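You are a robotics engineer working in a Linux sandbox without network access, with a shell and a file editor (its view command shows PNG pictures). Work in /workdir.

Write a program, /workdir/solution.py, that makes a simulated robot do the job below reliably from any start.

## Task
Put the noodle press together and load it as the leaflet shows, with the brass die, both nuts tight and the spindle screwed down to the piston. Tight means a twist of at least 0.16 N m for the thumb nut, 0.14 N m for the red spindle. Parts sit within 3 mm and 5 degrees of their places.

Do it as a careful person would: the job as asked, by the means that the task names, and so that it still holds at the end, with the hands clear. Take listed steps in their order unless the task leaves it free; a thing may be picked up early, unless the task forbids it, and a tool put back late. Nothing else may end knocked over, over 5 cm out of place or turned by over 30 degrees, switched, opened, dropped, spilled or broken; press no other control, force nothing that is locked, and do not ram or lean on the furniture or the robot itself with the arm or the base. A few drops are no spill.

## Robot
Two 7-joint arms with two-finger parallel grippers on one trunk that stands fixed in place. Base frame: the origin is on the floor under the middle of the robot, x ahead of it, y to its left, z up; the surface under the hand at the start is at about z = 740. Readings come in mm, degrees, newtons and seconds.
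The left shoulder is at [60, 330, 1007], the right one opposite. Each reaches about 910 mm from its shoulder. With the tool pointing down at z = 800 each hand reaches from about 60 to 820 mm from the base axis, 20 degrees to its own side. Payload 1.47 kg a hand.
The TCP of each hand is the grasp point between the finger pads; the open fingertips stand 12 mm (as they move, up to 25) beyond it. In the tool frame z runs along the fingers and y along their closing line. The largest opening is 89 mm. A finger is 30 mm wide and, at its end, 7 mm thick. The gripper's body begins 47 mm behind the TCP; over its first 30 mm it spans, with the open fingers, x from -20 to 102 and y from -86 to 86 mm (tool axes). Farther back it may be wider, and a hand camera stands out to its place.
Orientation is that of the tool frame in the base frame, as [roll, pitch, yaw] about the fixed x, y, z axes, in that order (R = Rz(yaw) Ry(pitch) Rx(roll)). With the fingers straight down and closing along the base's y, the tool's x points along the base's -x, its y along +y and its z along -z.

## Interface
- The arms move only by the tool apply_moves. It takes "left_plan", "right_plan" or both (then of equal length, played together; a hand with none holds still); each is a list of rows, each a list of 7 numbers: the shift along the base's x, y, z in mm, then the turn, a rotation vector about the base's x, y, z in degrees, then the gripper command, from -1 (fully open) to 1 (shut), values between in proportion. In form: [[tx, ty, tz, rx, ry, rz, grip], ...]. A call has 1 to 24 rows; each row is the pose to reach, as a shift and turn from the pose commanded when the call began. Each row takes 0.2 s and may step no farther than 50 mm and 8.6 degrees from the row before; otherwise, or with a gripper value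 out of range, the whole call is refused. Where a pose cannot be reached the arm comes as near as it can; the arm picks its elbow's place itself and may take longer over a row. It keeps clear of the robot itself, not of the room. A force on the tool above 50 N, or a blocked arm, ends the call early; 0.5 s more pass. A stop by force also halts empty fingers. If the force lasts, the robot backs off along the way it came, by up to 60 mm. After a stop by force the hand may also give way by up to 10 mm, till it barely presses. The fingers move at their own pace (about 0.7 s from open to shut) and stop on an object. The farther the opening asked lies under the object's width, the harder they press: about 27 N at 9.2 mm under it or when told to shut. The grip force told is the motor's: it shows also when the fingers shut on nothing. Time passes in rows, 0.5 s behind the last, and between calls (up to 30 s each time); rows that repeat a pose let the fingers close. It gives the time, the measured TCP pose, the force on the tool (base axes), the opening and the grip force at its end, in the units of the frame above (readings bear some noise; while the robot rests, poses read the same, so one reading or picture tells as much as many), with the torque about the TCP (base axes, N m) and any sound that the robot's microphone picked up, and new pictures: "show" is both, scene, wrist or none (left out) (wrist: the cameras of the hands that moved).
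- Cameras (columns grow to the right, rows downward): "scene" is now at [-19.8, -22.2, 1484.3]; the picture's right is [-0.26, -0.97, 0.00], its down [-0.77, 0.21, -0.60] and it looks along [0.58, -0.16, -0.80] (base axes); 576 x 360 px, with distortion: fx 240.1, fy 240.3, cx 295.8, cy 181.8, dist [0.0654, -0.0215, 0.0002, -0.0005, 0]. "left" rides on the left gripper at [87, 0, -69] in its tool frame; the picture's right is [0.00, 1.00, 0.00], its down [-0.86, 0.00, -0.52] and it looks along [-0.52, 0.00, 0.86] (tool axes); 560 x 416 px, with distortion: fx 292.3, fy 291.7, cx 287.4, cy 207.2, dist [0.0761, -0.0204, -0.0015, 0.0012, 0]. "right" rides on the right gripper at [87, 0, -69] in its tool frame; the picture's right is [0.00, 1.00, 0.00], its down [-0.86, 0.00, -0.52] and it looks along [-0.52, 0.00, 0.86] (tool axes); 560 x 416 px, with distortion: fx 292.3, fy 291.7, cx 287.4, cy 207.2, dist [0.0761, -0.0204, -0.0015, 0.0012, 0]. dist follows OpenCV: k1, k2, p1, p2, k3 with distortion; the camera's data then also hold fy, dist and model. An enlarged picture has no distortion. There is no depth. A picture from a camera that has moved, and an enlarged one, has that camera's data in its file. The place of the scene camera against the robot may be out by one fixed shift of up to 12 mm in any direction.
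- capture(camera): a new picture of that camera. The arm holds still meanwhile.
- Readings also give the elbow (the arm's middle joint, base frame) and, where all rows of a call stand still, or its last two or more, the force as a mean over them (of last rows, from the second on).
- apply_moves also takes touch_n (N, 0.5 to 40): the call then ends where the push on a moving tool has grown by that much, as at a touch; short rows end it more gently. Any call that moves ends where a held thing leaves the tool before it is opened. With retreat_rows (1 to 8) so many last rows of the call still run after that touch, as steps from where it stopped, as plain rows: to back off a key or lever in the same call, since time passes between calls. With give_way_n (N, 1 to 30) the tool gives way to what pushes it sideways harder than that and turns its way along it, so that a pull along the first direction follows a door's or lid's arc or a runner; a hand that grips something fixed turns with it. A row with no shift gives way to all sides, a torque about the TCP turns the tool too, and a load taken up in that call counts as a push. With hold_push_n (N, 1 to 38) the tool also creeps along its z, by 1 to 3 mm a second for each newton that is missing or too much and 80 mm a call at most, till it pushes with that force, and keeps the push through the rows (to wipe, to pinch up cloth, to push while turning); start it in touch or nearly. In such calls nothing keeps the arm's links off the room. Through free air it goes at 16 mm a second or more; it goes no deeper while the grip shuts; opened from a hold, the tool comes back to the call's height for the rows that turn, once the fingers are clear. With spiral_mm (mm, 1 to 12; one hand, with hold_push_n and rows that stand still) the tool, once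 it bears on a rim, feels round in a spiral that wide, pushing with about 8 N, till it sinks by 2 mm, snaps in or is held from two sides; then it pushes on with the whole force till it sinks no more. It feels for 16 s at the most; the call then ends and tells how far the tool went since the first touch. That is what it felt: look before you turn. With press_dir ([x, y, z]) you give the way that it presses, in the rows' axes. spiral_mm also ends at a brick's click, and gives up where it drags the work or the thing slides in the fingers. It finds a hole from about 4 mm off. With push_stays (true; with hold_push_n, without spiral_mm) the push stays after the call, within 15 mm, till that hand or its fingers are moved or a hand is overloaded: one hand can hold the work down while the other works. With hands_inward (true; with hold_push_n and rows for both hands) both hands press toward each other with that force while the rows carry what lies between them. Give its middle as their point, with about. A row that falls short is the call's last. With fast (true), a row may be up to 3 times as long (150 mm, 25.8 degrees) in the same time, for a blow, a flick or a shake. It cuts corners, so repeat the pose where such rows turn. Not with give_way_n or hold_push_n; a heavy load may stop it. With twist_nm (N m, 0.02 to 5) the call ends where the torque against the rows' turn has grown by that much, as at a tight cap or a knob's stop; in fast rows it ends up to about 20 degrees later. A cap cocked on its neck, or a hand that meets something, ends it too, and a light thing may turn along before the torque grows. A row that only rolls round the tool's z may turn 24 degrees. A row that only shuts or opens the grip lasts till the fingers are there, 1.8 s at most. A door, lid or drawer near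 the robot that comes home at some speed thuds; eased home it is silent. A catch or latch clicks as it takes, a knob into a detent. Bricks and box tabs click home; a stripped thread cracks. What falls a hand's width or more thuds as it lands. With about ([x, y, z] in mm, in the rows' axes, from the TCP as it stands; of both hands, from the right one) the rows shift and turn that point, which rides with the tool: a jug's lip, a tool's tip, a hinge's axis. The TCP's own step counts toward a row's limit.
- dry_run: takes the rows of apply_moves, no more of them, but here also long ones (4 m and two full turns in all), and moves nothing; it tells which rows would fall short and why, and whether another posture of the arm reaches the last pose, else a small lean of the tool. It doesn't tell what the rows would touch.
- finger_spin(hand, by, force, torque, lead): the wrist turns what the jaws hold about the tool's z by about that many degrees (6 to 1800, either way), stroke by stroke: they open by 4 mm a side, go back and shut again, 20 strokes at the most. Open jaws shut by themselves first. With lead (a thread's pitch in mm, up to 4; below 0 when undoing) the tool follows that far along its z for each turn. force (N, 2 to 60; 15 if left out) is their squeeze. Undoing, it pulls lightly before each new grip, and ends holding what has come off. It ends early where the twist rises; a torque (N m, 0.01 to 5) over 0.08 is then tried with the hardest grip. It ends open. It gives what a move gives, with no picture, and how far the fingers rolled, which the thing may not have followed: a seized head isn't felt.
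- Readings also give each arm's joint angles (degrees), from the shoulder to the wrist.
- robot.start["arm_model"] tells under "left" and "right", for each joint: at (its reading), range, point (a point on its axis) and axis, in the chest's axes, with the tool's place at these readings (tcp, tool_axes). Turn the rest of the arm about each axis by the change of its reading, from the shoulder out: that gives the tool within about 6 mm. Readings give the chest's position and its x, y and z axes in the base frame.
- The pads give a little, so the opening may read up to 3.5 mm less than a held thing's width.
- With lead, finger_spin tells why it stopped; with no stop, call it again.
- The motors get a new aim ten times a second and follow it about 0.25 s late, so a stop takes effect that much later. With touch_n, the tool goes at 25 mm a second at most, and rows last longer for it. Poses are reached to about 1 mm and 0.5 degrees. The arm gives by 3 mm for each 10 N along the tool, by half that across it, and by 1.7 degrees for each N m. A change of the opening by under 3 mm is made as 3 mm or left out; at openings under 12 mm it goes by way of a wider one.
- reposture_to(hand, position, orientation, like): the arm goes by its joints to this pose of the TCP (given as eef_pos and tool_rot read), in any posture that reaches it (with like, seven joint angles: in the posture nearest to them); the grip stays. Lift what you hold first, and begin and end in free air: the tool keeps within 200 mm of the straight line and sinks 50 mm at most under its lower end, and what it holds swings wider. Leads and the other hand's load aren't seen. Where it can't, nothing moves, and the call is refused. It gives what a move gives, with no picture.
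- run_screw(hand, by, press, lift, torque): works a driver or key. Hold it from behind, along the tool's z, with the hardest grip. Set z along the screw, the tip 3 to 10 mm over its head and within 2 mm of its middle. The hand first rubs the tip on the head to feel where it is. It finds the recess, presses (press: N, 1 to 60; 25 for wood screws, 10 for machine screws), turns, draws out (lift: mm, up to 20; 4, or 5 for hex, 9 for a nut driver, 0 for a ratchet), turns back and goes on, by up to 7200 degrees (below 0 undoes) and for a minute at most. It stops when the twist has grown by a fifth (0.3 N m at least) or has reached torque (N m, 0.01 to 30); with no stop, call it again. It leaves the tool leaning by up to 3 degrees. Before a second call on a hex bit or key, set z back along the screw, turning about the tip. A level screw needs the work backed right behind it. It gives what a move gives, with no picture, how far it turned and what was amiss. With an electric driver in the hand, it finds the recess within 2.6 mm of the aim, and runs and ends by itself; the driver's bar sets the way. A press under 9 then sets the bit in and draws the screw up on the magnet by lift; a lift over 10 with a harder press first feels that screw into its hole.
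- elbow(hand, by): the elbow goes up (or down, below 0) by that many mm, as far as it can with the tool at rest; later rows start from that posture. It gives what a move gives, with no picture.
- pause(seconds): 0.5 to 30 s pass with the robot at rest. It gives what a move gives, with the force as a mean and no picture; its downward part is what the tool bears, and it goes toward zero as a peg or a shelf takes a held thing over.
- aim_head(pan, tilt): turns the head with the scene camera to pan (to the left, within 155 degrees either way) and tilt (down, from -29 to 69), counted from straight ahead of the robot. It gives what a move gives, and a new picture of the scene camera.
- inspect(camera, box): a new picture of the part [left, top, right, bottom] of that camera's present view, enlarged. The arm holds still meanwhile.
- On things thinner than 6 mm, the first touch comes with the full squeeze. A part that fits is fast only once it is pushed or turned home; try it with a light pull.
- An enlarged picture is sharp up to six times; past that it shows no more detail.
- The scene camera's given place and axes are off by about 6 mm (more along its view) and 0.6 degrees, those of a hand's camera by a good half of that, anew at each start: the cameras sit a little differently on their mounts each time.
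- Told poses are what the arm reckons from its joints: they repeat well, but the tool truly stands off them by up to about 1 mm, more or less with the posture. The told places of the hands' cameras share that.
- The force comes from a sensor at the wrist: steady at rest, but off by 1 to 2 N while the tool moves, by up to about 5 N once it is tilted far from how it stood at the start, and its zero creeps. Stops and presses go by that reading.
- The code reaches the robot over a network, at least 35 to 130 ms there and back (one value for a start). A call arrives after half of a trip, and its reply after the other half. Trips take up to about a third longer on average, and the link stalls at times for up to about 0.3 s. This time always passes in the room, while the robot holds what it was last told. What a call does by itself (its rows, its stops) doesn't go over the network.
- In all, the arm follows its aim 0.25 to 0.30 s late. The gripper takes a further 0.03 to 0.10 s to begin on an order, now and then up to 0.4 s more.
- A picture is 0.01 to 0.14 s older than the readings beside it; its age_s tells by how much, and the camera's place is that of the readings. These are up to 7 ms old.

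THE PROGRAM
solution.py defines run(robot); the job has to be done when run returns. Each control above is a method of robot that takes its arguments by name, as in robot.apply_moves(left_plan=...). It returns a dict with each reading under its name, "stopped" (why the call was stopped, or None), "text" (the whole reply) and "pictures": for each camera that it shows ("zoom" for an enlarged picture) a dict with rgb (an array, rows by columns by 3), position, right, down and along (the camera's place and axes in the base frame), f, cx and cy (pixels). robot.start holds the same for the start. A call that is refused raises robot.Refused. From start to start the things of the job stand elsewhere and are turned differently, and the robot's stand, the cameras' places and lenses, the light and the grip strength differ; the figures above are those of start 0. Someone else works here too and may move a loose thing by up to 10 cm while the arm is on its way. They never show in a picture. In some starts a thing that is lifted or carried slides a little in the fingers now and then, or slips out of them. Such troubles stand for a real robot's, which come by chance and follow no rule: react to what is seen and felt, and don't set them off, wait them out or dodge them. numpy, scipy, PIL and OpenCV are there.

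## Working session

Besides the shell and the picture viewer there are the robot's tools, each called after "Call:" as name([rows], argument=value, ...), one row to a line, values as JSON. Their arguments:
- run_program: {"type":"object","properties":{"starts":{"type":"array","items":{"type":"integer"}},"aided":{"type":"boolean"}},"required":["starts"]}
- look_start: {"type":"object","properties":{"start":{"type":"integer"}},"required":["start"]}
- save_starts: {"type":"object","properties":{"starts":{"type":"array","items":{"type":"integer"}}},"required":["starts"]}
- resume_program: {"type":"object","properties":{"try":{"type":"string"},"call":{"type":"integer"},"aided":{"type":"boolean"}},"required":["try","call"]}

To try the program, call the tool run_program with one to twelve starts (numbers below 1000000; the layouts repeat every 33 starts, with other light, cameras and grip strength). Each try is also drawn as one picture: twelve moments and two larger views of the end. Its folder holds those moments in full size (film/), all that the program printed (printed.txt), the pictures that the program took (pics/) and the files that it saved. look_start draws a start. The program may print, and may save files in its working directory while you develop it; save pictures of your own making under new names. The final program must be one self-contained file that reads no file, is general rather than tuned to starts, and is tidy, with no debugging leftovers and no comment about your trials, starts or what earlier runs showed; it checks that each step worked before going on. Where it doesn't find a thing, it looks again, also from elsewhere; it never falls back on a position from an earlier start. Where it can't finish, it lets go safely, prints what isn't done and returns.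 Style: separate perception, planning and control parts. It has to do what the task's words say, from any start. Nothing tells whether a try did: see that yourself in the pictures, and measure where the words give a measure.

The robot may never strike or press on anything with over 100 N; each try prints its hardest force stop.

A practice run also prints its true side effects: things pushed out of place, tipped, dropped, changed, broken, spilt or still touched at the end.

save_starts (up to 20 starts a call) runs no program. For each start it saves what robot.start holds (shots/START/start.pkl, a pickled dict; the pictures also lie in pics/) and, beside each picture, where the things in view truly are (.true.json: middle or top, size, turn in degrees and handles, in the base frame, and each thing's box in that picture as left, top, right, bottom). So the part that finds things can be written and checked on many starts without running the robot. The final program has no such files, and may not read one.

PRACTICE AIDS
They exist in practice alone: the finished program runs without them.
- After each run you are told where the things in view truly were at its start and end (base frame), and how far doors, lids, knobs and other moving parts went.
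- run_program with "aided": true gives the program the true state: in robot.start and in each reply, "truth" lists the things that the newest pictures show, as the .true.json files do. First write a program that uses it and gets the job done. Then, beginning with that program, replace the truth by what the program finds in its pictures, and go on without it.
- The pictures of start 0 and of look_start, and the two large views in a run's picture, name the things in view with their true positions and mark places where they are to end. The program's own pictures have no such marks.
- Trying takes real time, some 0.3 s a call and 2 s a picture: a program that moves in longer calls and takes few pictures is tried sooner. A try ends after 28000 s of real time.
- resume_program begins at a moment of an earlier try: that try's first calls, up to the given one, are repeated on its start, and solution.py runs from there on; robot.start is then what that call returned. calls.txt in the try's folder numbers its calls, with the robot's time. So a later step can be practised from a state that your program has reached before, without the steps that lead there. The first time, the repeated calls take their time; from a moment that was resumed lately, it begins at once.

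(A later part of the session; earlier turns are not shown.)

```bash
cd /workdir; sed -n 1,330p src/5_job.py
```

```text
# ======================================================================================
# The job
# ======================================================================================

PARKED = {"left": (430, 400, 1230, 0, 0, 0), "right": (430, -300, 1230, 0, 0, 0)}
MOST_SETBACKS = 11

NUDGES = [pose((x, y, 0), rotation(Z * yaw)) for x, y, yaw in (  # how a part is offered to the two posts, try by try
    (0, 0, 0), (0, 1.1, 0.8), (0, -1.1, -0.8), (0, 1.1, -0.8), (0, -1.1, 0.8), (2, 0, 0), (-2, 0, 0), (0, 2.2, 0), (0, -2.2, 0))]

# A step of the leaflet: the part, what it sits on and where, how far above that it is set down, the heights above
# that at which it enters something, the last stretch over which it is a snug fit, and its thread.
Step = collections.namedtuple("Step", "shape base place fall narrows snug thread", defaults=(0.0, None))
Thread = collections.namedtuple("Thread", "pitch enough torque", defaults=(0.28,))  # enough, and the torque aimed at, in N m
STEPS = [
    Step(DISH, STAND, (0, 0, 24.5), 0, (4,)),
    Step(CRADLE, STAND, (0, 0, 76), 0, (139, 112)),
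    Step(DIE, CRADLE, (0, 0, 8), 0, (8,)),
    Step(BARREL, DIE, (0, 0, 12.7), 0, (7,)),
    Step(DOUGH, BARREL, (0, 0, 0), 32, (38,)),
    Step(PISTON, BARREL, (0, 0, 53), 0, (17,), snug=13),
    Step(BAR, STAND, (0, 0, 188), 0, (27,)),
    Step(NUT, STAND, (POST_X, 0, 202), 9, (4,), thread=Thread(1.5, 0.185)),
    Step(NUT, STAND, (-POST_X, 0, 202), 9, (4,), thread=Thread(1.5, 0.185)),
    Step(SPINDLE, BAR, (0, 0, -4), 17, (4,), thread=Thread(4.0, 0.185)),
]


class Job:
    def __init__(self, robot):
        self.rig = Rig(robot)
        self.hands = self.rig.hands
        self.scene = None
        self.press = []  # the stand and the parts that are known to sit in it
        self.pending = None  # the part that has been set in but isn't checked yet
        self.last_seen = None  # where a part that has gone missing was last known to be
        self.doubted = []  # things that a look from above didn't confirm
        self.tries = collections.Counter()  # the grips tried in the present step, by hand and family
        self.failed_puts = 0  # with the present grip
        self.homes = []  # where the stand belongs, while it is drawn aside

    @property
    def stand(self):
        return self.press[0]

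    @property
    def steps_left(self):
        return STEPS[max(len(self.press) - 1, 0):]

    # --- getting about ---

    def go(self, hand, tool, opening=None):
        if opening is not None:
            hand.asked = opening
        width = hand.opening if hand.load is not None else max(hand.opening, hand.asked)
        other = self.hands[other_side(hand.side)]
        hand.travel(plan_route(self.scene, hand.side, hand.tool, tool, width, hand.load, other.balls))

    def park(self, *hands):
        for hand in hands:
            parked = tool_of(hand.side, PARKED[hand.side])
            if hand.misses(parked, 20, 10):
                self.go(hand, parked)

    def take_turn(self, side):
        """The hand of a side, with the other one out of its way."""
        self.park(self.hands[other_side(side)])
        return self.hands[side]

    def unfold(self):
        """Brings both arms from any start into their easy posture, clear of the head's view."""
        for hand in sorted(self.hands.values(), key=lambda hand: hand.side == "left"):
            here = stance_of(hand.side, hand.tool)
            wound = hand.joints[6] * (-1 if hand.side == "left" else 1)
            here[5] += 360 * round((wound - here[5]) / 360)
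            above = np.array([here[0], max(here[1], PARKED["right"][1]), max(here[2], 1130), *here[3:]])
            hand.travel([here, above, np.array(PARKED[hand.side], float)])

    # --- getting to know the room ---

    def survey(self):
        """Finds the stand, calibrates the cameras on it, and finds what else is on the table."""
        self.persist(self.unfold)
        self.find_stand()
        for side in sorted(SIDES, key=lambda side: -length(self.stand.centre - SHOULDERS[side])):
            if not any(self.persist(self.calibrate_hand, side) for _ in range(3)):
                print(f"the {side} camera sees the stand poorly")
        self.persist(self.park, *self.hands.values())
        self.rig.aim_head()
        close = self.rig.head_close()
        self.calibrate_head(close)
        close.camera = close.camera @ self.rig.head_error
        table, leaflets = find_room(self.rig.head_picture())
        self.scene = Scene(table, leaflets + self.press)
        self.scene.things += find_missing(close, self.scene)
        show(close, self.scene.things, "head")

    def find_stand(self):
        for aim in ((0, 52), (20, 45), (-20, 45), (0, 62)):
            self.rig.aim_head(*aim)
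            wide = self.rig.head_picture()
            self.scene = Scene(*find_room(wide))
            self.press = search(wide, STAND, WORK_AREA, self.scene, slack=6)[:1]
            if self.press:
                self.stand.frame[2, 3] = TABLE_Z
                self.scene.things.append(self.stand)
                return
        raise Trouble("the stand is nowhere to be seen", final=True)

    def calibrate_head(self, view):
        """Finds how the head's camera truly sits from where it sees the stand."""
        seen = Scan(view, STAND, *around(self.stand.centre, 50)).candidates(0, 1)[0]
        rough = inverse(view.camera) @ shifted(view.camera, self.stand.frame[:3, 3] - seen.frame[:3, 3])
        results = []
        for ahead in (-12, 0, 12):
            first = rough @ pose(ahead * unit(carry(inverse(view.camera), self.stand.centre)))
            error, stand = calibrate([View(view.rgb, view.camera @ first, view.f, *view.centre)], [self.stand.frame],
                                     (0.5, 0.5, 0.1), (6, 6, 7, 0.4, 0.4, 0.4))
            results.append((stand.score, first @ error))
        self.rig.head_error = max(results, key=lambda result: result[0])[1]
        trace("head", self.rig.head_error[:3, 3], rotation_vector(self.rig.head_error[:3, :3]), [round(r[0], 2) for r in results])

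    def calibrate_hand(self, side):
        """Finds how a hand's camera truly sits, and where the stand is, from several views; tells whether they agree."""
        hand = self.take_turn(side)
        hand.camera_error = np.eye(4)
        tools = varied(*viewpoints(self.scene, hand.side, self.stand.centre - 25 * Z, (290, 370, 470, 590)), 4)
        views, hiders = [], []
        for tool in sorted(tools, key=lambda tool: stance_of(hand.side, tool)[5]):
            self.go(hand, tool, FULL_OPENING)
            views.append(hand.picture(self.stand.skin, 25))
            hiders.append(hand.fingers)
        guesses = [Scan(view, STAND, *around(self.stand.centre, 130)).candidates(0, 1)[0].frame for view in views]
        hand.camera_error, stand = calibrate(views, guesses, (8, 8, 2), (3.5, 3.5, 6, 0.35, 0.35, 0.35), hiders)
        trace("calibrated", hand.side, hand.camera_error[:3, 3], rotation_vector(hand.camera_error[:3, :3]), stand.score, stand.frame[:3, 3], bearing(stand.frame[:3, 0]))
        self.stand.frame = stand.frame
        return stand.score > 0.42

    def loose(self, shape):
        return [thing for thing in self.scene.of(shape) if thing not in self.press]

    def is_doubted(self, thing):
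        return any(other.shape is thing.shape and length(other.centre - thing.centre) < 15 for other in self.doubted)

    def forget(self, thing):
        """Counts a thing as missing, so that it is looked for anew."""
        self.scene.things.remove(thing)
        self.last_seen = thing.centre

    def look_from_elsewhere(self, target, distances, used=()):
        """Brings a hand to where its camera looks at a point, from another direction than the eyes used; gives that hand."""
        options = []
        for side in SIDES:
            for tool, cost in zip(*viewpoints(self.scene, side, target, distances)):
                apart = min((angle_between(carry(tool, CAMERA_AT[:3, 3]) - target, eye - target) for eye in used), default=0)
                options.append((cost - min(apart, 50) / 10, side, tool))
        for _, side, tool in sorted(options, key=lambda option: option[0])[:5]:
            with contextlib.suppress(Trouble):
                self.go(self.take_turn(side), tool, FULL_OPENING)
                return self.hands[side]
        return None

    def lookouts(self):
        """Goes from one view of the table to the next: near the last trace, from the head, then all over.

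        Each gives a picture, the rectangle to search in it, the camera's way to enlarge, and the fingers in view.
        """
        near = self.stand.centre if self.last_seen is None else self.last_seen
        places = [carry(self.stand.frame, (x, y, 0))[:2] for x, y in ((0, 130), (0, -130), (170, 0), (-170, 0))]
        places += list(itertools.product((380, 600, 800), range(-480, 600, 260)))
        places.sort(key=lambda place: length(place - near[:2]))
        for place in ([] if self.last_seen is None else [near[:2]]) + [None] + places:
            if place is None:
                self.park(*self.hands.values())
                yield self.rig.head_close(), WORK_AREA, self.rig.head_picture, None
            elif self.scene.on_table(np.array([[*place, TABLE_Z]])):
                hand = self.look_from_elsewhere(np.append(place, TABLE_Z), (330, 420, 520))
                if hand:
                    yield hand.picture(), around(place, 220), hand.picture, hand.fingers

    def find(self, shape, needed=1):
        """Makes sure that enough loose things of a shape are known, and looks for one that has just gone missing."""
        enough = len(self.loose(shape)) >= needed
        if enough and self.last_seen is None:
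            return
        for count, (view, area, enlarge, fingers) in enumerate(self.lookouts()):
            show(view, [], "search")
            seen = spot(view, shape, area, self.scene, enlarge, fingers)
            found = seen is not None and (seen.trust >= Sighting.SURE or self.stands_a_closer_look(seen, view.eye))
            if found or count > 0 and enough:
                self.scene.things += [seen] if found else []
                self.last_seen = None
                return
        raise Trouble(f"the {shape.name} is nowhere to be seen", final=True)

    def stands_a_closer_look(self, seen, eye):
        """Whether a thing that was faintly seen from an eye also shows from near by and from another side."""
        if seen.trust < Sighting.FAINT or self.is_doubted(seen):
            return False
        hand = self.look_from_elsewhere(seen.centre, (220, 290, 380), [eye])
        if hand and self.look_for(hand, seen):
            return True
        self.doubted.append(seen)
        return False

    # --- taking ---

    def look_for(self, hand, thing):
        """Measures a loose thing from above; tells whether it is in sight. A faint likeness counts only where it is expected."""
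        scene, view = self.scene.without(thing), hand.picture(thing.skin, 20)
        if not thing.lies_on_table:
            seen = best_fit([view], thing.shape, [thing.frame], (3, 3, 3, 5, 5, 4), hider(scene.things, hand.fingers))
            trace("look up there", thing.shape.name, seen.centre - thing.centre, seen.score)
            show(view, [seen], "look")
            if seen.score > Sighting.LIKELY:
                thing.frame = nearest_twin(thing.shape, seen.frame, thing.frame)
                return True
        seen = search_about(view, thing, scene, hand.fingers)
        trace("look", thing.shape.name, seen and (seen.centre - thing.centre, round(seen.trust, 2), round(seen.rank, 2), round(seen.colour, 2), round(lean(seen.frame), 1)))
        show(view, [seen] if seen else [], "look")
        if seen and seen.trust < (Sighting.FAINT + 0.06 if length(seen.centre - thing.centre) < 6 else Sighting.LIKELY):
            seen = None
        if seen is None or seen.trust < Sighting.SURE:
            wide = hand.picture()
            show(wide, [], "search")
            other = spot(wide, thing.shape, around(thing.centre, 130), scene, hand.picture, hand.fingers)
            if other and other.trust > Sighting.LIKELY and (seen is None or length(other.centre - seen.centre) > 6):
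                seen = most_trusted(seen, other)
        if seen:
            thing.frame = nearest_twin(thing.shape, seen.frame, thing.frame)
        return seen is not None

    def reach_for(self, thing, way):
        """Brings the hand of a plan over a thing, and sees that this still lies as planned; gives the hand."""
        hand, grip = self.take_turn(way.side), way.grip
        planned = thing.frame = way.frames[0]
        self.tries[way.side, grip.family] += 1
        self.go(hand, backed(thing.frame @ grip.frame, HOVER), roomy_opening(grip.width))
        found_again = self.is_doubted(thing)
        if not self.look_for(hand, thing) and not found_again:
            self.forget(thing)
            self.doubted.append(thing)
            raise Trouble(f"the {thing.shape.name} isn't where it was seen")
        if thing.shape is SPINDLE:
            thing.frame = rolled_like(thing.frame, planned)
        change = inverse(planned) @ thing.frame
        if length(change[:3, 3]) > 12 or length(rotation_vector(change[:3, :3])) > 15:
            raise Trouble(f"the {thing.shape.name} lies differently than seen before")
        self.doubted = [other for other in self.doubted if not found_again or other.shape is not thing.shape]
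        return hand

    def pick(self, thing, way, lift):
        """Takes a thing with the hand and grip of a plan, and lifts it."""
        hand = self.reach_for(thing, way)
        hand.close_on(thing.shape, thing.frame @ way.grip.frame, way.grip.width)
        hand.load, self.failed_puts = Thing(thing.shape, inverse(hand.tool) @ thing.frame), 0
        self.scene.things.remove(thing)
        if hand.straight(shifted(hand.tool, lift), 10, rest=1, **({} if thing.lies_on_table else {"touch_n": 15.0})):
            self.scene.things.append(hand.held)
            hand.let_go()
            raise Trouble(f"the {thing.shape.name} is caught on something")
        if self.measure_load(hand) > 12 or grip_depth(hand.load, hand.opening) < 4.5:
            self.lay_down(hand)
            raise Trouble(f"the {thing.shape.name} slid in the fingers and is taken anew")
        return hand

    def measure_load(self, hand, among=()):
        """Sees how the load sits in the fingers, and gives how far it has slid; among: things that may hide a part of it."""
        held = hand.held
        if held.shape is DOUGH:
            held.shape = model_dough(hand.opening / 39.4)
        view, hidden_by = hand.picture(held.skin, 16), hider(among, hand.fingers)
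        seen = fit_held(view, held, hand.tool, hidden_by)
        show(view, [seen], "load", hidden_by)
        trace("load", hand.tool[:3, :3].T @ (seen.centre - held.centre), hand.tool[:3, :3].T @ rotation_vector(seen.frame[:3, :3] @ held.frame[:3, :3].T), round(seen.score, 2), 'depth', grip_depth(Thing(seen.shape, inverse(hand.tool) @ seen.frame), hand.opening))
        if seen.score < 0.35:
            raise Trouble(f"the {held.shape.name} isn't seen in the {hand.side} hand")
        hand.load.frame = inverse(hand.tool) @ seen.frame
        return max(length(seen.centre - held.centre), angle_between(seen.frame[:3, 2], held.frame[:3, 2]))

    def present_holds(self, hand, frame, rise, **wishes):
        """The holds at a frame with the grip that a hand has on its load."""
        grip = Grip(inverse(hand.load.frame), hand.opening, 0, None)
        return Holds(self.scene, hand.load.shape, frame, Z * rise, grips=[grip], **CARE[-1], **wishes)

    def lay_down(self, hand, frame=None):
        """Sets the load on the table, at a given frame or wherever that is easiest."""
        shape = hand.load.shape
        frames = [frame] if frame is not None else [each for tilt in shape.tilts
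                                                    for each in free_spots(self.scene, shape, tilt, (), 5, hand.held.centre)]
        for choice in (frames, [as_it_hangs(hand.side, hand.load, hand.opening, each) for each in frames]):
            ways = [self.present_holds(hand, each, LIFT).best(hand.side, 0) for each in choice]
            ways = [(cost + length(each[:3, 3] - hand.held.centre) / 60 + 3 * (abs(lean(each) - shape.tilts[0]) > 10), each)
                    for cost, each in ways if np.isfinite(cost)]
            if ways:
                break
        else:
            raise Trouble(f"there is no place to lay the {shape.name} down")
        frame = min(ways, key=lambda way: way[0])[1]
        self.go(hand, shifted(frame, Z * LIFT) @ inverse(hand.load.frame))
        self.measure_load(hand)
        tool = frame @ inverse(hand.load.frame)
        hand.straight(shifted(tool, Z * 15))
        hand.feel_down(tool[2, 3])
        self.scene.things.append(Thing(shape, frame))
        hand.let_go()

    def hand_over(self, giver, plan):
        """Passes the load to the other hand."""
        taker, grip = self.hands[other_side(giver.side)], plan.put.grip
        self.go(giver, plan.meeting @ inverse(giver.load.frame))
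        self.measure_load(giver)
        self.go(taker, backed(giver.held.frame @ plan.second, HOVER), roomy_opening(grip.width))
        view = taker.picture(giver.held.skin, 12)
        seen = fit_thing([view], giver.held, (1.5, 1.5, 1.5, 1, 1, 1), hider([], giver.fingers))
        show(view, [seen], "handover")
        trace("handover", seen.centre - giver.held.centre, seen.score)
        seen.frame = seen.frame @ plan.second @ inverse(grip.frame)
        taker.close_on(seen.shape, seen.frame @ grip.frame, grip.width)
        taker.load = Thing(seen.shape, inverse(taker.tool) @ seen.frame)
        giver.let_go()
        self.park(giver)
        self.measure_load(taker)
        return taker

    def fetch(self, step):
        """Gets a step's part into a hand that can put it."""
        for hand in self.hands.values():
```

```bash
cd /workdir; sed -n 330,650p src/5_job.py
```

```text
        for hand in self.hands.values():
            if hand.load is not None:
                self.measure_load(hand)
                if self.failed_puts < 2:
                    return hand
                self.lay_down(hand)
        self.find(step.shape)
        for _ in range(5):
            thing, plan, lift = self.choose(step)
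            if isinstance(plan, Carry):
                return self.pick(thing, plan, lift)
            if isinstance(plan, Handover):
                return self.hand_over(self.pick(thing, plan.take, lift), plan)
            if isinstance(plan, Relay):
                self.lay_down(self.pick(thing, plan.take, lift), plan.take.frames[1])
            else:
                self.reach_for(thing, plan.take).drag(thing.frame @ plan.take.grip.frame, plan.shift, 6.0)
                thing.frame = shifted(thing.frame, plan.shift)
        raise Trouble(f"the {step.shape.name} doesn't come to lie well")

    def holds_for(self, scene, thing, step, care):
        """The holds for taking a loose thing, and those for putting it in a scene."""
        seat, rise = self.seat_of(step, step.fall), self.rise_for(step)
        lift = LIFT if thing.lies_on_table else max(LIFT, seat[2, 3] + rise - thing.frame[2, 3])
        return (Holds(self.scene, thing.shape, thing.frame, Z * lift, [thing], **care).shun(self.tries),
                Holds(scene, thing.shape, seat, Z * rise, [thing], **care, **self.wishes_for(step)))

    def choose(self, step):
        """The loose thing to take for a step, the plan for it, and the shift that lifts it."""
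        things = sorted(self.loose(step.shape), key=lambda thing: length(thing.centre - self.seat_of(step)[:3, 3]) + 10 * lean(thing.frame))
        for care, thing in itertools.product(CARE, things):
            picks, puts = self.holds_for(self.scene, thing, step, care)
            plan = plan_fetch(self.scene, picks, puts) or care is CARE[-1] and plan_drag_nearer(self.scene, thing)
            if plan:
                return thing, plan, picks.shift
        self.forget(things[0])
        raise Trouble(f"no hand can bring the {step.shape.name} to its place")

    def bring_forward(self, step):
        """Moves a step's part to a free spot, if it couldn't be taken any more once the press has grown."""
        built = [Thing(earlier.shape, self.seat_of(earlier)) for earlier in STEPS[:STEPS.index(step)]]
        for hand in self.hands.values():
            if hand.load is not None:
                self.lay_down(hand)
        self.find(step.shape, 1 + sum(thing.shape is step.shape for thing in built))
        later = self.scene.adding(*built)
        for thing in self.loose(step.shape):
            if self.homes or np.isinf(cost_to_take(later, thing, slack=-0.3)):
                self.make_way(thing)
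                for care in CARE:
                    picks, puts = self.holds_for(later, thing, step, care)
                    plan = best_carries([picks]) and plan_relay(self.scene.adding(*self.homes), picks, puts)
                    trace("forward", thing.shape.name, care, plan and plan.cost)
                    if plan:
                        self.lay_down(self.pick(thing, plan.take, picks.shift), plan.take.frames[1])
                        break
                self.put_stand_back()

    def make_way(self, thing):
        """Draws the bare stand aside, if it keeps both hands from a thing."""
        blocked, free = (cost_to_take(scene, thing, **CARE[-1]) for scene in (self.scene, self.scene.without(self.stand)))
        plan = np.isinf(blocked) and np.isfinite(free) and plan_drag_aside(self.scene, self.stand, thing)
        if plan:
            self.homes = self.homes or [Thing(STAND, self.stand.frame)]
            self.drag_stand(plan)

    def put_stand_back(self):
        for home in self.homes * 3:
            plan = plan_drag(self.scene, self.stand, (home.centre - self.stand.centre) * (1, 1, 0))
            if length(plan.shift) > 20 and np.isfinite(plan.cost):
                self.drag_stand(plan)
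        self.homes = []

    def drag_stand(self, plan):
        """Draws the stand along, allowing for the fingertips' way to the rim of its recess, and measures it anew."""
        hand, tool = self.take_turn(plan.take.side), self.stand.frame @ plan.take.grip.frame
        self.go(hand, backed(tool, HOVER), roomy_opening(0))
        hand.drag(tool, plan.shift + 10 * unit(plan.shift), 14.0)
        self.stand.frame = shifted(self.stand.frame, plan.shift)
        trace("stand expected", self.stand.frame[:3, 3], bearing(self.stand.frame[:3, 0]))
        self.calibrate_hand(hand.side)

    # --- putting ---

    def seat_of(self, step, above=0.0):
        bases = ([thing.frame for thing in self.press if thing.shape is step.base]
                 or [self.seat_of(earlier) for earlier in STEPS if earlier.shape is step.base])
        return pose(carry(bases[0], step.place) + Z * above, self.stand.frame[:3, :3])

    @staticmethod
    def rise_for(step):
        return max(step.narrows) + 15.0

    @staticmethod
    def wishes_for(step):
        return {"upright": 3.0 if step.shape is NUT else 1.0, "threaded": step.thread is not None}

    def measure_press(self, hand, riders=()):
        """Sees where the press stands, as the hand's camera has it from here."""
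        parts = self.press + list(riders)
        view = hand.picture(np.vstack([thing.skin for thing in parts]), 10)
        hidden_by = hider(parts + ([hand.held] if hand.load else []), hand.fingers)

        def fit_from(start):
            move_together(parts, shifted(start, Z * (TABLE_Z - start[2, 3])))
            return fit_thing([view], self.stand, (2, 2, 0.7, 0, 0, 0.5), hidden_by, riders=parts[1:])
        known = self.stand.frame
        seen = fit_from(known)
        trace("press", seen.frame[:3, 3] - known[:3, 3], wrap(bearing(seen.frame[:3, 0]) - bearing(known[:3, 0])), round(seen.score, 2))
        if seen.score < 0.36:
            view = hand.picture()
            guesses = Scan(view, STAND, *around(known[:3, 3], 130)).candidates(0, 2)
            others = [fit_from(nearest_twin(STAND, fit_thing([view], guess, (5, 5, 0, 0, 0, 2), reach=14.0).frame, known)) for guess in guesses]
            trace("press wider", [(t.frame[:3, 3] - known[:3, 3], t.score) for t in others])
            seen = max([seen] + [other for other in others if other.score > max(seen.score + 0.08, 0.38)], key=lambda thing: thing.score)
        move_together(parts, seen.frame)
        show(view, parts, "press", hidden_by)
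        if length(seen.frame[:3, 3] - known[:3, 3]) > 10 or angle_between(seen.frame[:3, 0], known[:3, 0]) > 5:
            raise Trouble("the press stands elsewhere than before")

    def put(self, hand, step):
        """Sets the load into its place in the press, or onto its thread, and lets go."""
        rise = self.rise_for(step)
        for extra in (0, 4, 8) if step.shape is DOUGH else (0,):
            cost, goal = self.present_holds(hand, self.seat_of(step, step.fall + extra), rise, **self.wishes_for(step)).best(hand.side, 0)
            if np.isfinite(cost):
                step = step._replace(fall=step.fall + extra, narrows=[narrow - extra for narrow in step.narrows])
                break
        else:
            self.failed_puts = 2
            raise Trouble(f"the {step.shape.name} can't be put as it sits in the fingers")
        yaw = pose(axes=self.stand.frame[:3, :3].T @ goal[:3, :3])

        def aim(above, nudge=NUDGES[0]):
            return self.seat_of(step, step.fall + above) @ nudge @ yaw @ inverse(hand.load.frame)
        self.failed_puts += 1
        self.take_aim(hand, aim(rise))
        hand.straight(aim(rise - 3))
        hand.straight(aim(rise - 7))
        hand.tare()
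        try:
            if step.shape in (CRADLE, BAR):
                self.find_posts(hand, functools.partial(aim, rise - 10))
            self.insert(hand, step)
        except Trouble:
            if hand.is_holding() and not hand.draw_out(aim(rise)[2, 3]):
                hand.set_opening(roomy_opening(hand.opening))
            raise
        self.pending = Thing(step.shape, hand.held.frame if step.thread else self.seat_of(step))
        self.scene.things.append(self.pending)
        hand.let_go()

    def take_aim(self, hand, tool):
        """Measures load and press from a tool pose, or from beside it if a broad load would hide the top of the press."""
        if hand.load.shape in (CRADLE, BAR, SPINDLE):
            skin = np.vstack([thing.skin for thing in self.press])
            tool = plan_lookout(self.scene, hand.side, tool, hand.opening, hand.load, skin[skin[:, 2] > TABLE_Z + POST_TOP - 29])
        self.go(hand, tool)
        if self.measure_load(hand) > 8:
            raise Trouble(f"the {hand.load.shape.name} has slid in the fingers")
        self.measure_press(hand)

    def find_posts(self, hand, aim):
        """Gets the load a little way onto both posts; aim gives the tool's pose just above them for a nudge."""
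        for nudge in NUDGES:
            hand.straight(aim(nudge))
            if hand.dip(10.0):
                return
            hand.draw_out(aim(nudge)[2, 3] + 5)
            self.measure_load(hand, self.press)
        raise Trouble(f"the {hand.load.shape.name} doesn't find both posts")

    def insert(self, hand, step):
        """Lowers the load into the press by feel, and sees that it is down and hasn't just crept up in the fingers."""
        near_enough = 2.5 if step.snug else min(4.5, 0.55 * min(step.narrows))

        def height():
            return hand.held.frame[2, 3] - self.seat_of(step, step.fall)[2, 3]
        for attempt in range(1 if step.shape is DOUGH else 3):
            if attempt == 1 + bool(step.snug):
                hand.spiral_in()
                self.measure_load(hand, self.press)
            hand.lower(hand.tool[2, 3] - height(), step.narrows, step.snug)
            self.measure_load(hand, self.press)
            trace("inserted", height())
            if lean(hand.held.frame) > (15 if step.shape is DOUGH else 5):
                raise Trouble(f"the {step.shape.name} has caught on one side")
            if height() <= near_enough:
                break
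        else:
            raise Trouble(f"the {step.shape.name} doesn't go in; it stays {height():.0f} mm too high")
        if step.thread:
            centre = hand.held.centre
            hand.start_thread(centre, free_turn(self.scene, hand.side, hand.tool, centre, hand.opening), step.thread)

    def tighten(self, thing, step):
        """Screws a part that sits on its thread down until it is tight."""
        travel = thing.frame[2, 3] - self.seat_of(step)[2, 3]
        plan = plan_strokes(Holds(self.scene, step.shape, rolled_like(self.seat_of(step), thing.frame), Z * max(travel, 1), [thing],
                                  spacing=step.shape.period or 15))
        trace("strokes", plan.side, plan.grip.family, plan.angle, round(plan.cost, 1), "travel", travel)
        hand, thing.frame = self.take_turn(plan.side), shifted(plan.frame, Z * travel)
        self.go(hand, backed(thing.frame @ plan.grip.frame, HOVER), roomy_opening(plan.grip.width))
        self.measure_press(hand, [thing])
        view = hand.picture(thing.skin, 15)
        seen = best_fit([view], step.shape, [thing.frame], (1.5, 1.5, 3, 0, 0, 10 if step.shape.period else 0), hider(self.press, hand.fingers))
        trace("on thread", seen.centre - thing.centre, seen.score)
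        show(view, [seen], "thread")
        if seen.score < 0.35:
            self.give_up_pending(None)
        thing.frame = nearest_twin(step.shape, seen.frame, thing.frame)
        hand.close_on(step.shape, thing.frame @ plan.grip.frame, plan.grip.width)
        try:
            torque = hand.screw(thing, self.seat_of(step)[2, 3], plan.angle, step.thread)
        finally:
            hand.let_go()
        print(f"the {step.shape.name} is tight at {torque:.2f} N m")
        thing.frame = rolled_like(self.seat_of(step), thing.frame)

    def confirm(self, thing, step):
        """Checks by sight that a part sits in its place; in doubt, it looks from elsewhere too."""
        hand, eyes = min(self.hands.values(), key=lambda hand: length(hand.tool[:3, 3] - thing.centre)), []
        for _ in range(3):
            self.measure_press(hand, [thing])
            view, hidden_by = hand.picture(thing.skin, 15), hider(self.press, hand.fingers)
            seen = best_fit([view], thing.shape, [thing.frame], (2, 2, 2.5, 2, 2, 10 if thing.shape is SPINDLE else 1), hidden_by)
            miss = seen.centre - thing.centre
            trace("placed", step.shape.name, self.stand.frame[:3, :3].T @ miss, lean(seen.frame), seen.score)
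            show(view, [seen], "placed", hidden_by)
            if seen.score > 0.35 and np.abs(miss).max() < 3.0 and lean(seen.frame) < 4.5:
                thing.frame = shifted(thing.frame, miss * (0.5, 0.5, 0))
                return
            eyes.append(view.eye)
            hand = len(eyes) < 3 and self.look_from_elsewhere(thing.centre, (190, 260, 340), eyes)
            if not hand:
                break
        self.give_up_pending(seen if seen.score > 0.45 else None)

    def give_up_pending(self, seen):
        """Counts the part that was set in as loose again: where it is seen, or else as missing."""
        thing, self.pending = self.pending, None
        if seen:
            thing.frame = seen.frame
        else:
            self.forget(thing)
        raise Trouble(f"the {thing.shape.name} doesn't sit in its place")

    # --- the course of the job ---

    def install(self, step):
        if self.pending is None:
            self.put(self.fetch(step), step)
        if step.thread:
            self.tighten(self.pending, step)
        self.confirm(self.pending, step)
        self.press.append(self.pending)
        self.pending = None

    def recover(self):
        """After a setback: finds out what the hands still hold, and draws the empty ones back."""
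        for hand in self.hands.values():
            if hand.load is not None and not hand.is_holding():
                trace("lost", hand.load.shape.name, "at", hand.held.centre)
                held, step = hand.held, self.steps_left[0]
                seat = self.seat_of(step, step.fall if step.thread else 0)
                if held.shape is step.shape and length((held.frame - seat)[:2, 3]) < 10:
                    self.pending = Thing(step.shape, seat)
                    self.scene.things.append(self.pending)
                else:
                    self.last_seen = held.centre
                hand.let_go()
            elif hand.load is None and self.scene and self.scene.hand_gap(hand.side, hand.tool[None], hand.opening)[0] < 8:
                hand.let_go()

    def persist(self, action, *arguments):
        """Does something, again after each setback, and gives its result."""
        for setbacks in itertools.count():
            dump(self, len(self.press) - 1)
            try:
                if setbacks:
                    self.recover()
                result = action(*arguments)
                self.tries.clear()
                return result
            except Trouble as trouble:
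                print(f"setback: {trouble}")
                if trouble.final or setbacks >= MOST_SETBACKS:
                    raise

    def complete(self):
        for action, step in itertools.product((self.bring_forward, self.install), self.steps_left):
            self.persist(action, step)

    def withdraw(self, hand):
        """Lays down what a hand may hold, and takes it clear of the work."""
        if hand.load is not None:
            self.lay_down(hand)
        if self.scene:
            self.park(hand)


def run(robot):
    job = Job(robot)
    try:
        job.survey()
        job.complete()
        print("the press is put together and loaded")
    except Exception as trouble:
        print(f"stopped: {trouble}")
        trace(traceback.format_exc())
        print("not done: " + ", ".join(step.shape.name for step in job.steps_left))
    for hand in sorted(job.hands.values(), key=lambda hand: hand.load is not None):
        with contextlib.suppress(Trouble):
            job.persist(job.withdraw, hand)
```

```bash
cd /workdir; sed -n 1,340p src/3_planning.py
```

```text
# ======================================================================================
# Planning
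# ======================================================================================

SIDES = ("left", "right")
SHOULDERS = {"left": np.array([60.0, 330.0, 1007.0]), "right": np.array([60.0, -330.0, 1007.0])}
UPPER_ARM, UPPER_CRANK = math.hypot(52.5, 293.0), math.atan2(52.5, 293.0)
FOREARM, FOREARM_CRANK = math.hypot(77.5, 342.5), math.atan2(77.5, 342.5)
WRIST_BACK, WRIST_ASIDE = 247.0, 76.0
HOVER, LIFT = 75.0, 40.0
# Balls that cover the forearm: how far they lie behind the wrist and to its outer side, and their radius.
FOREARM_BALLS = np.array([(0, 0, 54), (0, 32, 50), (0, 62, 47), (45, 70, 40), (85, 55, 42), (120, 20, 50), (150, 0, 54),
                          (195, 0, 55), (245, 0, 57), (300, 0, 60)], float)


def other_side(side):
    return SIDES[1 - SIDES.index(side)]


class Postures:
    """The elbow-up postures of an arm for an array of tool poses."""

    def __init__(self, side, tools):
        self.side, axis = side, tools[..., :3, 2]
        flange = tools[..., :3, 3] - WRIST_BACK * axis - SHOULDERS[side]
        aside = unit(axis * dot(flange, axis)[..., None] - flange)
        for _ in range(5):
            wrist = flange + WRIST_ASIDE * aside
            self.reach = np.linalg.norm(wrist, axis=-1)
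            span, along = np.clip(self.reach, 100, UPPER_ARM + FOREARM - 0.1)[..., None], unit(wrist)
            hinge = unit(np.cross(Z, along))
            ahead = (span ** 2 + UPPER_ARM ** 2 - FOREARM ** 2) / (2 * span)
            elbow = ahead * along + np.sqrt(UPPER_ARM ** 2 - ahead ** 2) * np.cross(along, hinge)
            link = unit(wrist - elbow)
            forearm = math.cos(FOREARM_CRANK) * link + math.sin(FOREARM_CRANK) * np.cross(hinge, link)
            wrist_hinge = unit(np.cross(forearm, axis))
            aside = np.cross(wrist_hinge, axis)
        upper = np.arctan2(dot(elbow, np.cross(hinge, Z)), elbow[..., 2]) - UPPER_CRANK
        bend = np.arccos(np.clip(dot(unit(elbow), link), -1, 1)) + UPPER_CRANK + FOREARM_CRANK
        self.joints = np.degrees(np.stack([
            np.arctan2(along[..., 1], along[..., 0]), upper, 0 * upper, bend,
            np.arctan2(dot(np.cross(hinge, wrist_hinge), forearm), dot(hinge, wrist_hinge)),
            np.arccos(np.clip(dot(forearm, axis), -1, 1)),
            np.arctan2(-dot(tools[..., :3, 0], wrist_hinge), -dot(tools[..., :3, 0], aside))], -1))
        self.elbow, self.wrist, self.forearm = elbow + SHOULDERS[side], wrist + SHOULDERS[side], forearm
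        self.outer_side = wrist_hinge if side == "left" else -wrist_hinge
        self.level_reach = np.linalg.norm(wrist[..., :2], axis=-1)

    @property
    def readings(self):
        """The joint angles as the robot counts them: the left arm mirrors the right."""
        return self.joints * ((-1, 1, -1, 1, -1, 1, -1) if self.side == "left" else 1)

    def strain(self, slack=0.0):
        """A cost for coming near the arm's limits, infinite beyond them; slack widens them a little."""
        swivel, _, _, _, twist, bend, roll = np.moveaxis(self.joints, -1, 0)
        inward = swivel if self.side == "right" else -swivel
        loads = [(self.reach, 590, 638, 5), (-self.reach, -290, -200, 20), (np.abs(roll), 85, 135, 12), (inward, 50, 85, 5),
                 (np.abs(twist), 30, 115, 15), (-bend, -38, -18, 2), (bend, 120, 150, 10), (-self.level_reach, -170, -110, 10)]
        return sum(np.where(value > limit + slack * spare, np.inf, 2 * (np.maximum(value - easy, 0) / (limit - easy)) ** 2)
                   for value, easy, limit, spare in loads)

    def balls(self):
        """Centres and radii of balls that cover the arm from the elbow to the wrist."""
        centres = [self.wrist - back * self.forearm + out * self.outer_side for back, out, _ in FOREARM_BALLS]
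        return np.stack(centres + [self.elbow], -2), np.append(FOREARM_BALLS[:, 2], 75.0)


@functools.lru_cache(None)
def gripper_balls(opening):
    """Centres and radii of balls that cover the gripper, in the tool frame; the first ten are its fingertips."""
    half, tip, linkage = opening / 2, fingertip(opening), 32 + 36 * opening / FULL_OPENING
    balls = [(x, side * (half + 3), tip - back, 3.2) for back in (3, 9, 16, 24, 32) for side in (-1, 1) for x in (-12.5, -6, 0, 6, 12.5)]
    for side in (-1, 1):
        balls += [(x, side * (half + 6.5), tip - back, 6.5) for x in (-4, 4) for back in (14, 22, 30)]
        balls += [(x, side * (half + 10), tip - back, 14) for x in (-4, 4) for back in (46, 60)]
        balls += [(0, side * linkage * share, -62, 22) for share in (0.3, 0.65, 1.0)]
        balls += [(0, side * 24, z, 30) for z in (-72, -95)] + [(0, side * 14, z, 40) for z in (-115, -145)]
        balls += [(0, side * 50, -168, 14)]
    balls += [(-40, 0, -88, 20), (-40, 0, -108, 20), (87, 0, -69, 21)]
    balls += [(80 - 47 * share, 0, -80 - 40 * share, 11) for share in np.linspace(0, 1, 6)]
    balls += [(0, 0, z, 52) for z in (-190, -220, -250)]
    return np.array(balls)[:, :3], np.array(balls)[:, 3]


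def gripper_at(tools, opening):
    centres, radii = gripper_balls(round(opening))
    return carry(tools, centres), radii


def arm_balls(side, tools, opening, load=None):
    """The balls of a hand, its arm and what it holds."""
    sets = [gripper_at(tools, opening), Postures(side, tools).balls()]
    if load is not None:
        sets.append((carry(tools, load.skin[::2]), np.zeros(len(load.skin[::2]))))
    return np.concatenate([centres for centres, _ in sets], -2), np.concatenate([radii for _, radii in sets])


def gap_between(balls, others):
    """The least gap between two sets of balls; the first may be an array of sets."""
    spans = cdist(balls[0].reshape(-1, 3), others[0].reshape(-1, 3)) - np.resize(others[1], others[0].size // 3)
    return (spans.min(1).reshape(balls[0].shape[:-1]) - balls[1]).min(-1)


class Scene:
    """What is known of the room: the table with its walls, and the things on it."""

    ROOMY = 30.0

    def __init__(self, table, things):
        self.table, self.things = table, things

    def of(self, shape):
        return [thing for thing in self.things if thing.shape is shape]

    def without(self, thing):
        return Scene(self.table, [other for other in self.things if other is not thing])

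    def adding(self, *things):
        return Scene(self.table, self.things + list(things))

    def gaps(self, centres, radii, skip=()):
        """The least gap between sets of balls and the table top, the walls and each thing, along the last axis."""
        radii = np.broadcast_to(radii, centres.shape[:-1])
        gaps = [(centres[..., 2] - radii).min(-1) - TABLE_Z, (self.table.distance(centres) - radii).min(-1) - 10.0]
        for thing in self.things:
            if thing not in skip:
                size = thing.shape.radius + self.ROOMY + (100.0 if thing.shape is LEAFLET else 0.0)
                offsets = centres - thing.centre
                near = np.einsum("...i,...i", offsets, offsets) < (size + radii) ** 2
                if near.any():
                    gap = np.full(near.shape, self.ROOMY)
                    gap[near] = thing.distance(centres[near]) - radii[near]
                    gaps.append(gap.min(-1))
        return np.minimum(np.stack(gaps, -1), self.ROOMY)

    def hand_gap(self, side, tools, opening, load=None, other_arm=None):
        """The least gap to anything for each pose of a hand, its arm and what it holds."""
        balls = arm_balls(side, tools, opening, load)
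        gap = self.gaps(*balls).min(-1)
        return gap if other_arm is None else np.minimum(gap, gap_between(balls, other_arm))

    def on_table(self, points, border=0.0):
        local = carry(inverse(self.table.frame), points)
        return bool((local[..., 0] > border - TABLE_DEPTH / 2).all() and (self.table.distance(points) > border).all())


def crowding(gaps):
    """A cost for narrow gaps, summed over the last axis."""
    return np.where(gaps < 1.0, np.inf, 2.0 * np.exp(-np.maximum(gaps, 0) / 4.0)).sum(-1)


# --- grips -----------------------------------------------------------------------------------

# Where the pads can bear on a shape: a frame whose y is the closing line, the stretch of its z that they can
# touch, the width there, and a cost.
Pinch = collections.namedtuple("Pinch", "frame low high width cost")
PINCHES = {
    DISH: [Pinch(pose((0, 42.2, 32), rotation(X * -8)), -7, 6, 6.5, 0), Pinch(pose(), 0, 6, 54, 2)],
    CRADLE: [Pinch(pose((0, 28.8, 0)), 1, 15, 18.5, 0.3), Pinch(pose(), 1, 15, 76, 0)],
    DIE: [Pinch(pose(), 8, 19, 57, 0)],
    BARREL: [Pinch(pose(), 1, 69, 48, 0), Pinch(pose((22.5, 0, 35), rotation(X * 90)), -7, 7, 70, 3)],
    DOUGH: [Pinch(pose(), 41, 51, 39.4, 0), Pinch(pose(), 2, 14, 39.4, 3)],
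    PISTON: [Pinch(pose(), 18, 33, 18, 0), Pinch(pose(), 2, 15, 41.6, 1), Pinch(pose((0, 0, 17), rotation(X * 90)), -8, 8, 34, 3)],
    BAR: [Pinch(pose((x, 0, 0)), 0, 14, 28, abs(x) / 20) for x in (0, -32, 32)] + [Pinch(pose((32, 0, 7), rotation(X * 90)), -14, 14, 14, 3)],
    NUT: [Pinch(pose(), 7.5, 16, 29.6, 0), Pinch(pose(), 0, 6.5, 18, 2), Pinch(pose((0, 0, 8.5), rotation(X * 90)), -9, 9, 17, 3)],
    SPINDLE: [Pinch(pose(), 49, 62, 42, 0), Pinch(pose(), 4, 42, 14, 0)],
}
PITCHES = sorted({*range(-180, 180, 15), -37, -22, -10, -5, 5, 10, 22, 37})
Grip = collections.namedtuple("Grip", "frame width cost family")


def roomy_opening(width):
    return min(width + 14.0, FULL_OPENING)


@functools.lru_cache(None)
def grips_of(shape):
    """All ways to hold a shape, as tool poses in its frame; the members of a family differ only by a small shift."""
    grips = []
    for number, pinch in enumerate(PINCHES[shape]):
        heights = np.arange(pinch.low + 0.25, pinch.high, 0.5)
        line = carry(pinch.frame, heights[:, None] * Z)
        for pitch, flip in itertools.product(PITCHES, (0, 180)):
            attitude = pinch.frame @ pose(Z * heights.mean(), rotation(Y * pitch) @ rotation(X * 180) @ rotation(Z * flip))
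            for aside, depth in itertools.product((0, -8, 8), np.arange(-18, 22.1, 2.0)):
                tool = attitude @ pose((aside, 0, depth - fingertip(pinch.width)))
                on_pad = carry(inverse(tool), line) - Z * fingertip(pinch.width)
                borne = 0.5 * ((np.abs(on_pad[:, 0]) < 13) & (on_pad[:, 2] < -1) & (on_pad[:, 2] > -34)).sum()
                if borne >= 4 and (aside == 0 or abs(wrap(2 * pitch)) > 20):
                    cost = pinch.cost + 16 / min(borne, 22) + 0.03 * abs(aside) + 0.01 * abs(depth - 8)
                    grips.append(Grip(tool, pinch.width, cost, (number, pitch, flip)))
    free = []
    for grip in grips:
        centres, radii = gripper_at(np.array([grip.frame, backed(grip.frame, 15), backed(grip.frame, 35)]), roomy_opening(grip.width))
        closed, _ = gripper_at(grip.frame, grip.width)
        free.append((shape.distance(centres) - radii).min() > 1.0 and (shape.distance(closed) - radii).min() > -1.5)
    return [grip for grip, ok in zip(grips, free) if ok]


def symmetries(shape, spacing=15):
    """Turns that leave a shape the same to the fingers."""
    return np.array([turn(Z * yaw) for yaw in range(0, 360, 180 if shape.period == 180 else spacing)])


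def rolled_like(frame, like):
    """A frame turned about its own z so that it differs least from another."""
    across = frame[:3, :3].T @ like[:3, :3]
    return frame @ turn(Z * math.degrees(math.atan2(across[1, 0] - across[0, 1], across[0, 0] + across[1, 1])))


def nearest_twin(shape, frame, like):
    """Of the frames in which a shape looks the same, the one that is turned least against another."""
    if not shape.period:
        return rolled_like(frame, like)
    yaw = bearing(frame[:3, :3].T @ rolled_like(frame, like)[:3, 0])
    return frame @ turn(Z * shape.period * round(yaw / shape.period))


class Holds:
    """The ways for each hand to hold a shape at a frame, coming along the tool's axis and leaving with it by a shift.

    The same holds serve to take a thing and, the other way round, to put it. upright weighs the tool's tilt;
    a threaded thing is best held so that the hand can go on to turn it clockwise; slack (0 to 1) gives up margins;
    spacing is the angle between the holds around a round thing.
    """

    def __init__(self, scene, shape, frame, shift, skip=(), grips=None, upright=1.0, threaded=False, slack=0.0, spacing=15):
        self.scene, self.shape, self.shift, self.skip, self.grips = scene, shape, shift, skip, grips or grips_of(shape)
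        self.threaded, self.slack = threaded, slack
        self.frames = frame @ symmetries(shape, spacing)
        self.tools = tools = self.frames[None] @ np.array([grip.frame for grip in self.grips])[:, None]
        tips = np.array([gripper_balls(round(grip.width))[0][:10] for grip in self.grips])
        tilts = np.degrees(np.arccos(np.clip(-tools[..., 2, 2], -1, 1)))
        live = tilts < 80
        self.floor = np.full(live.shape, np.inf)
        self.floor[live] = self._crowding(carry(tools[live], tips[np.nonzero(live)[0]])[:, None], 3.2)
        live = np.isfinite(self.floor)
        self.costs, self._exact = {}, {}
        for side in SIDES:
            there = Postures(side, tools[live])
            strain = np.max([there.strain(slack), Postures(side, shifted(tools[live], shift)).strain(slack),
                             Postures(side, backed(tools[live], HOVER)).strain(0.5 + slack)], axis=0)
            self.costs[side] = np.full(live.shape, np.inf)
            self.costs[side][live] = (strain + upright * (tilts[live] / 25) ** 2 + (there.reach / 900) ** 2
                                      + ((there.joints[:, 6] + 90 * threaded) / 200) ** 2)

    def _crowding(self, centres, radii, share=1.0):
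        """The cost of the narrowest gaps on ways of sets of balls."""
        return crowding(self.scene.gaps(centres, radii, self.skip).min(1) * share + 3.0 * self.slack)

    def shun(self, tries):
        """Makes holds dearer by how often they have been tried, counted by hand and family."""
        for side in SIDES:
            self.costs[side] += np.array([[0.7 * tries[side, grip.family] ** 2] for grip in self.grips])
        return self

    def bounds(self, side):
        """For each grip and frame, a cost that the hold can't go under."""
        return self.costs[side] + self.floor

    def exact(self, side, number):
        """The costs of the holds with one grip, for each of the frames in which the shape looks the same."""
        if (side, number) not in self._exact:
            costs = self._exact[side, number] = self.costs[side][number].copy()
            live = np.isfinite(costs)
            if live.any():
                tools, width = self.tools[number, live], self.grips[number].width
                coming = np.stack([backed(tools, way) for way in np.linspace(0, HOVER, 5)], 1)
                leaving = np.stack([shifted(tools, shift) for shift in np.linspace(0, self.shift, 2 + int(length(self.shift) / 20))], 1)
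                arm = Postures(side, np.concatenate([coming[:, ::4], leaving[:, -1:]], 1))
                costs[live] += self._crowding(*arm.balls(), 0.5) + np.maximum(
                    self._crowding(*gripper_at(coming, roomy_opening(width))), self._crowding(*gripper_at(leaving, width)))
        return self._exact[side, number]

    def best(self, side, number):
        costs = self.exact(side, number)
        if self.threaded:
            costs = costs + np.mean([np.minimum(np.roll(costs, 1 + count), 20) for count in range(len(costs) // 6)], axis=0) / 2
        return costs.min(), self.frames[costs.argmin()]


CARE = [{}, {"spacing": 5}, {"spacing": 5, "slack": 0.7}]  # how holds are sought, from the usual way to the last resort
Carry = collections.namedtuple("Carry", "cost side grip frames")


def best_carries(ends, sides=SIDES, count=1):
    """The cheapest ways to hold a shape with one grip at each of the given Holds, at most one per hand and family."""
    grips, queue = ends[0].grips, []
    for side in sides:
        bounds = sum(holds.bounds(side).min(1) for holds in ends) + [grip.cost for grip in grips]
        queue += [(bounds[number], side, number) for number in np.flatnonzero(np.isfinite(bounds))]
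    found, tries = {}, collections.Counter()
    for bound, side, number in sorted(queue):
        if sum(way.cost <= bound for way in found.values()) >= count:
            break
        key = side, grips[number].family
        tries[key] += 1
        if tries[key] <= 6:
            costs, frames = zip(*[holds.best(side, number) for holds in ends])
            cost = grips[number].cost + sum(costs)
            if cost < (found[key].cost if key in found else np.inf):
                found[key] = Carry(cost, side, grips[number], frames)
    return sorted(found.values(), key=lambda way: way.cost)[:count]


def free_spots(scene, shape, tilt, skip, count, near=None):
    """Frames in which a shape can be laid on the table, with room around it, and near a point or within both hands' reach."""
    places = np.array(list(itertools.product(range(320, 800, 30), range(-520, 600, 30))), float)
    yaws = shape.yaws(tilt, 45 if tilt % 180 else 30)
    frames = np.array([shape.resting(tilt, yaw, place) for place in places for yaw in yaws])
    skin = carry(frames, shape.skin[::3])
    room = scene.gaps(skin, 35.0, skip)[:, 1:].min(1) + 35.0
    room[carry(inverse(scene.table.frame), skin)[..., 0].min(1) < 35 - TABLE_DEPTH / 2] = 0
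    reach = np.max([np.linalg.norm(skin.mean(1) - point, axis=1) for point in (SHOULDERS.values() if near is None else [near])], axis=0)
    merits, spots = np.where(room > 14, room - reach / 4, -np.inf), []
    while len(spots) < count and np.isfinite(merits.max()):
        best = merits.argmax()
        spots.append(frames[best])
        apart = np.linalg.norm(skin - skin[best], axis=-1).max(1)
        merits[apart < 110] = -np.inf
    return spots


def as_it_hangs(side, load, opening, spot):
    """The frame in which a load comes to the table over a spot when the tool points straight down."""
    tool = tool_of(side, (*carry(spot, load.shape.middle)[:2], TABLE_Z + max(load.skin[:, 2].max(), fingertip(opening) + 4), 0, 0, 0))
    return tool @ load.frame


Relay = collections.namedtuple("Relay", "cost take")


def plan_relay(scene, picks, puts):
    """How a thing is first taken to a spot on the table, from where a hand can put it, or at least take it better."""
    shape, relays, no_way_on = picks.shape, [], 60.0
    for tilt in {shape.tilts[0], min(shape.tilts, key=lambda tilt: abs(tilt - lean(picks.frames[0])))}:
        for count, spot in enumerate(free_spots(scene, shape, tilt, picks.skip, 14)):
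```

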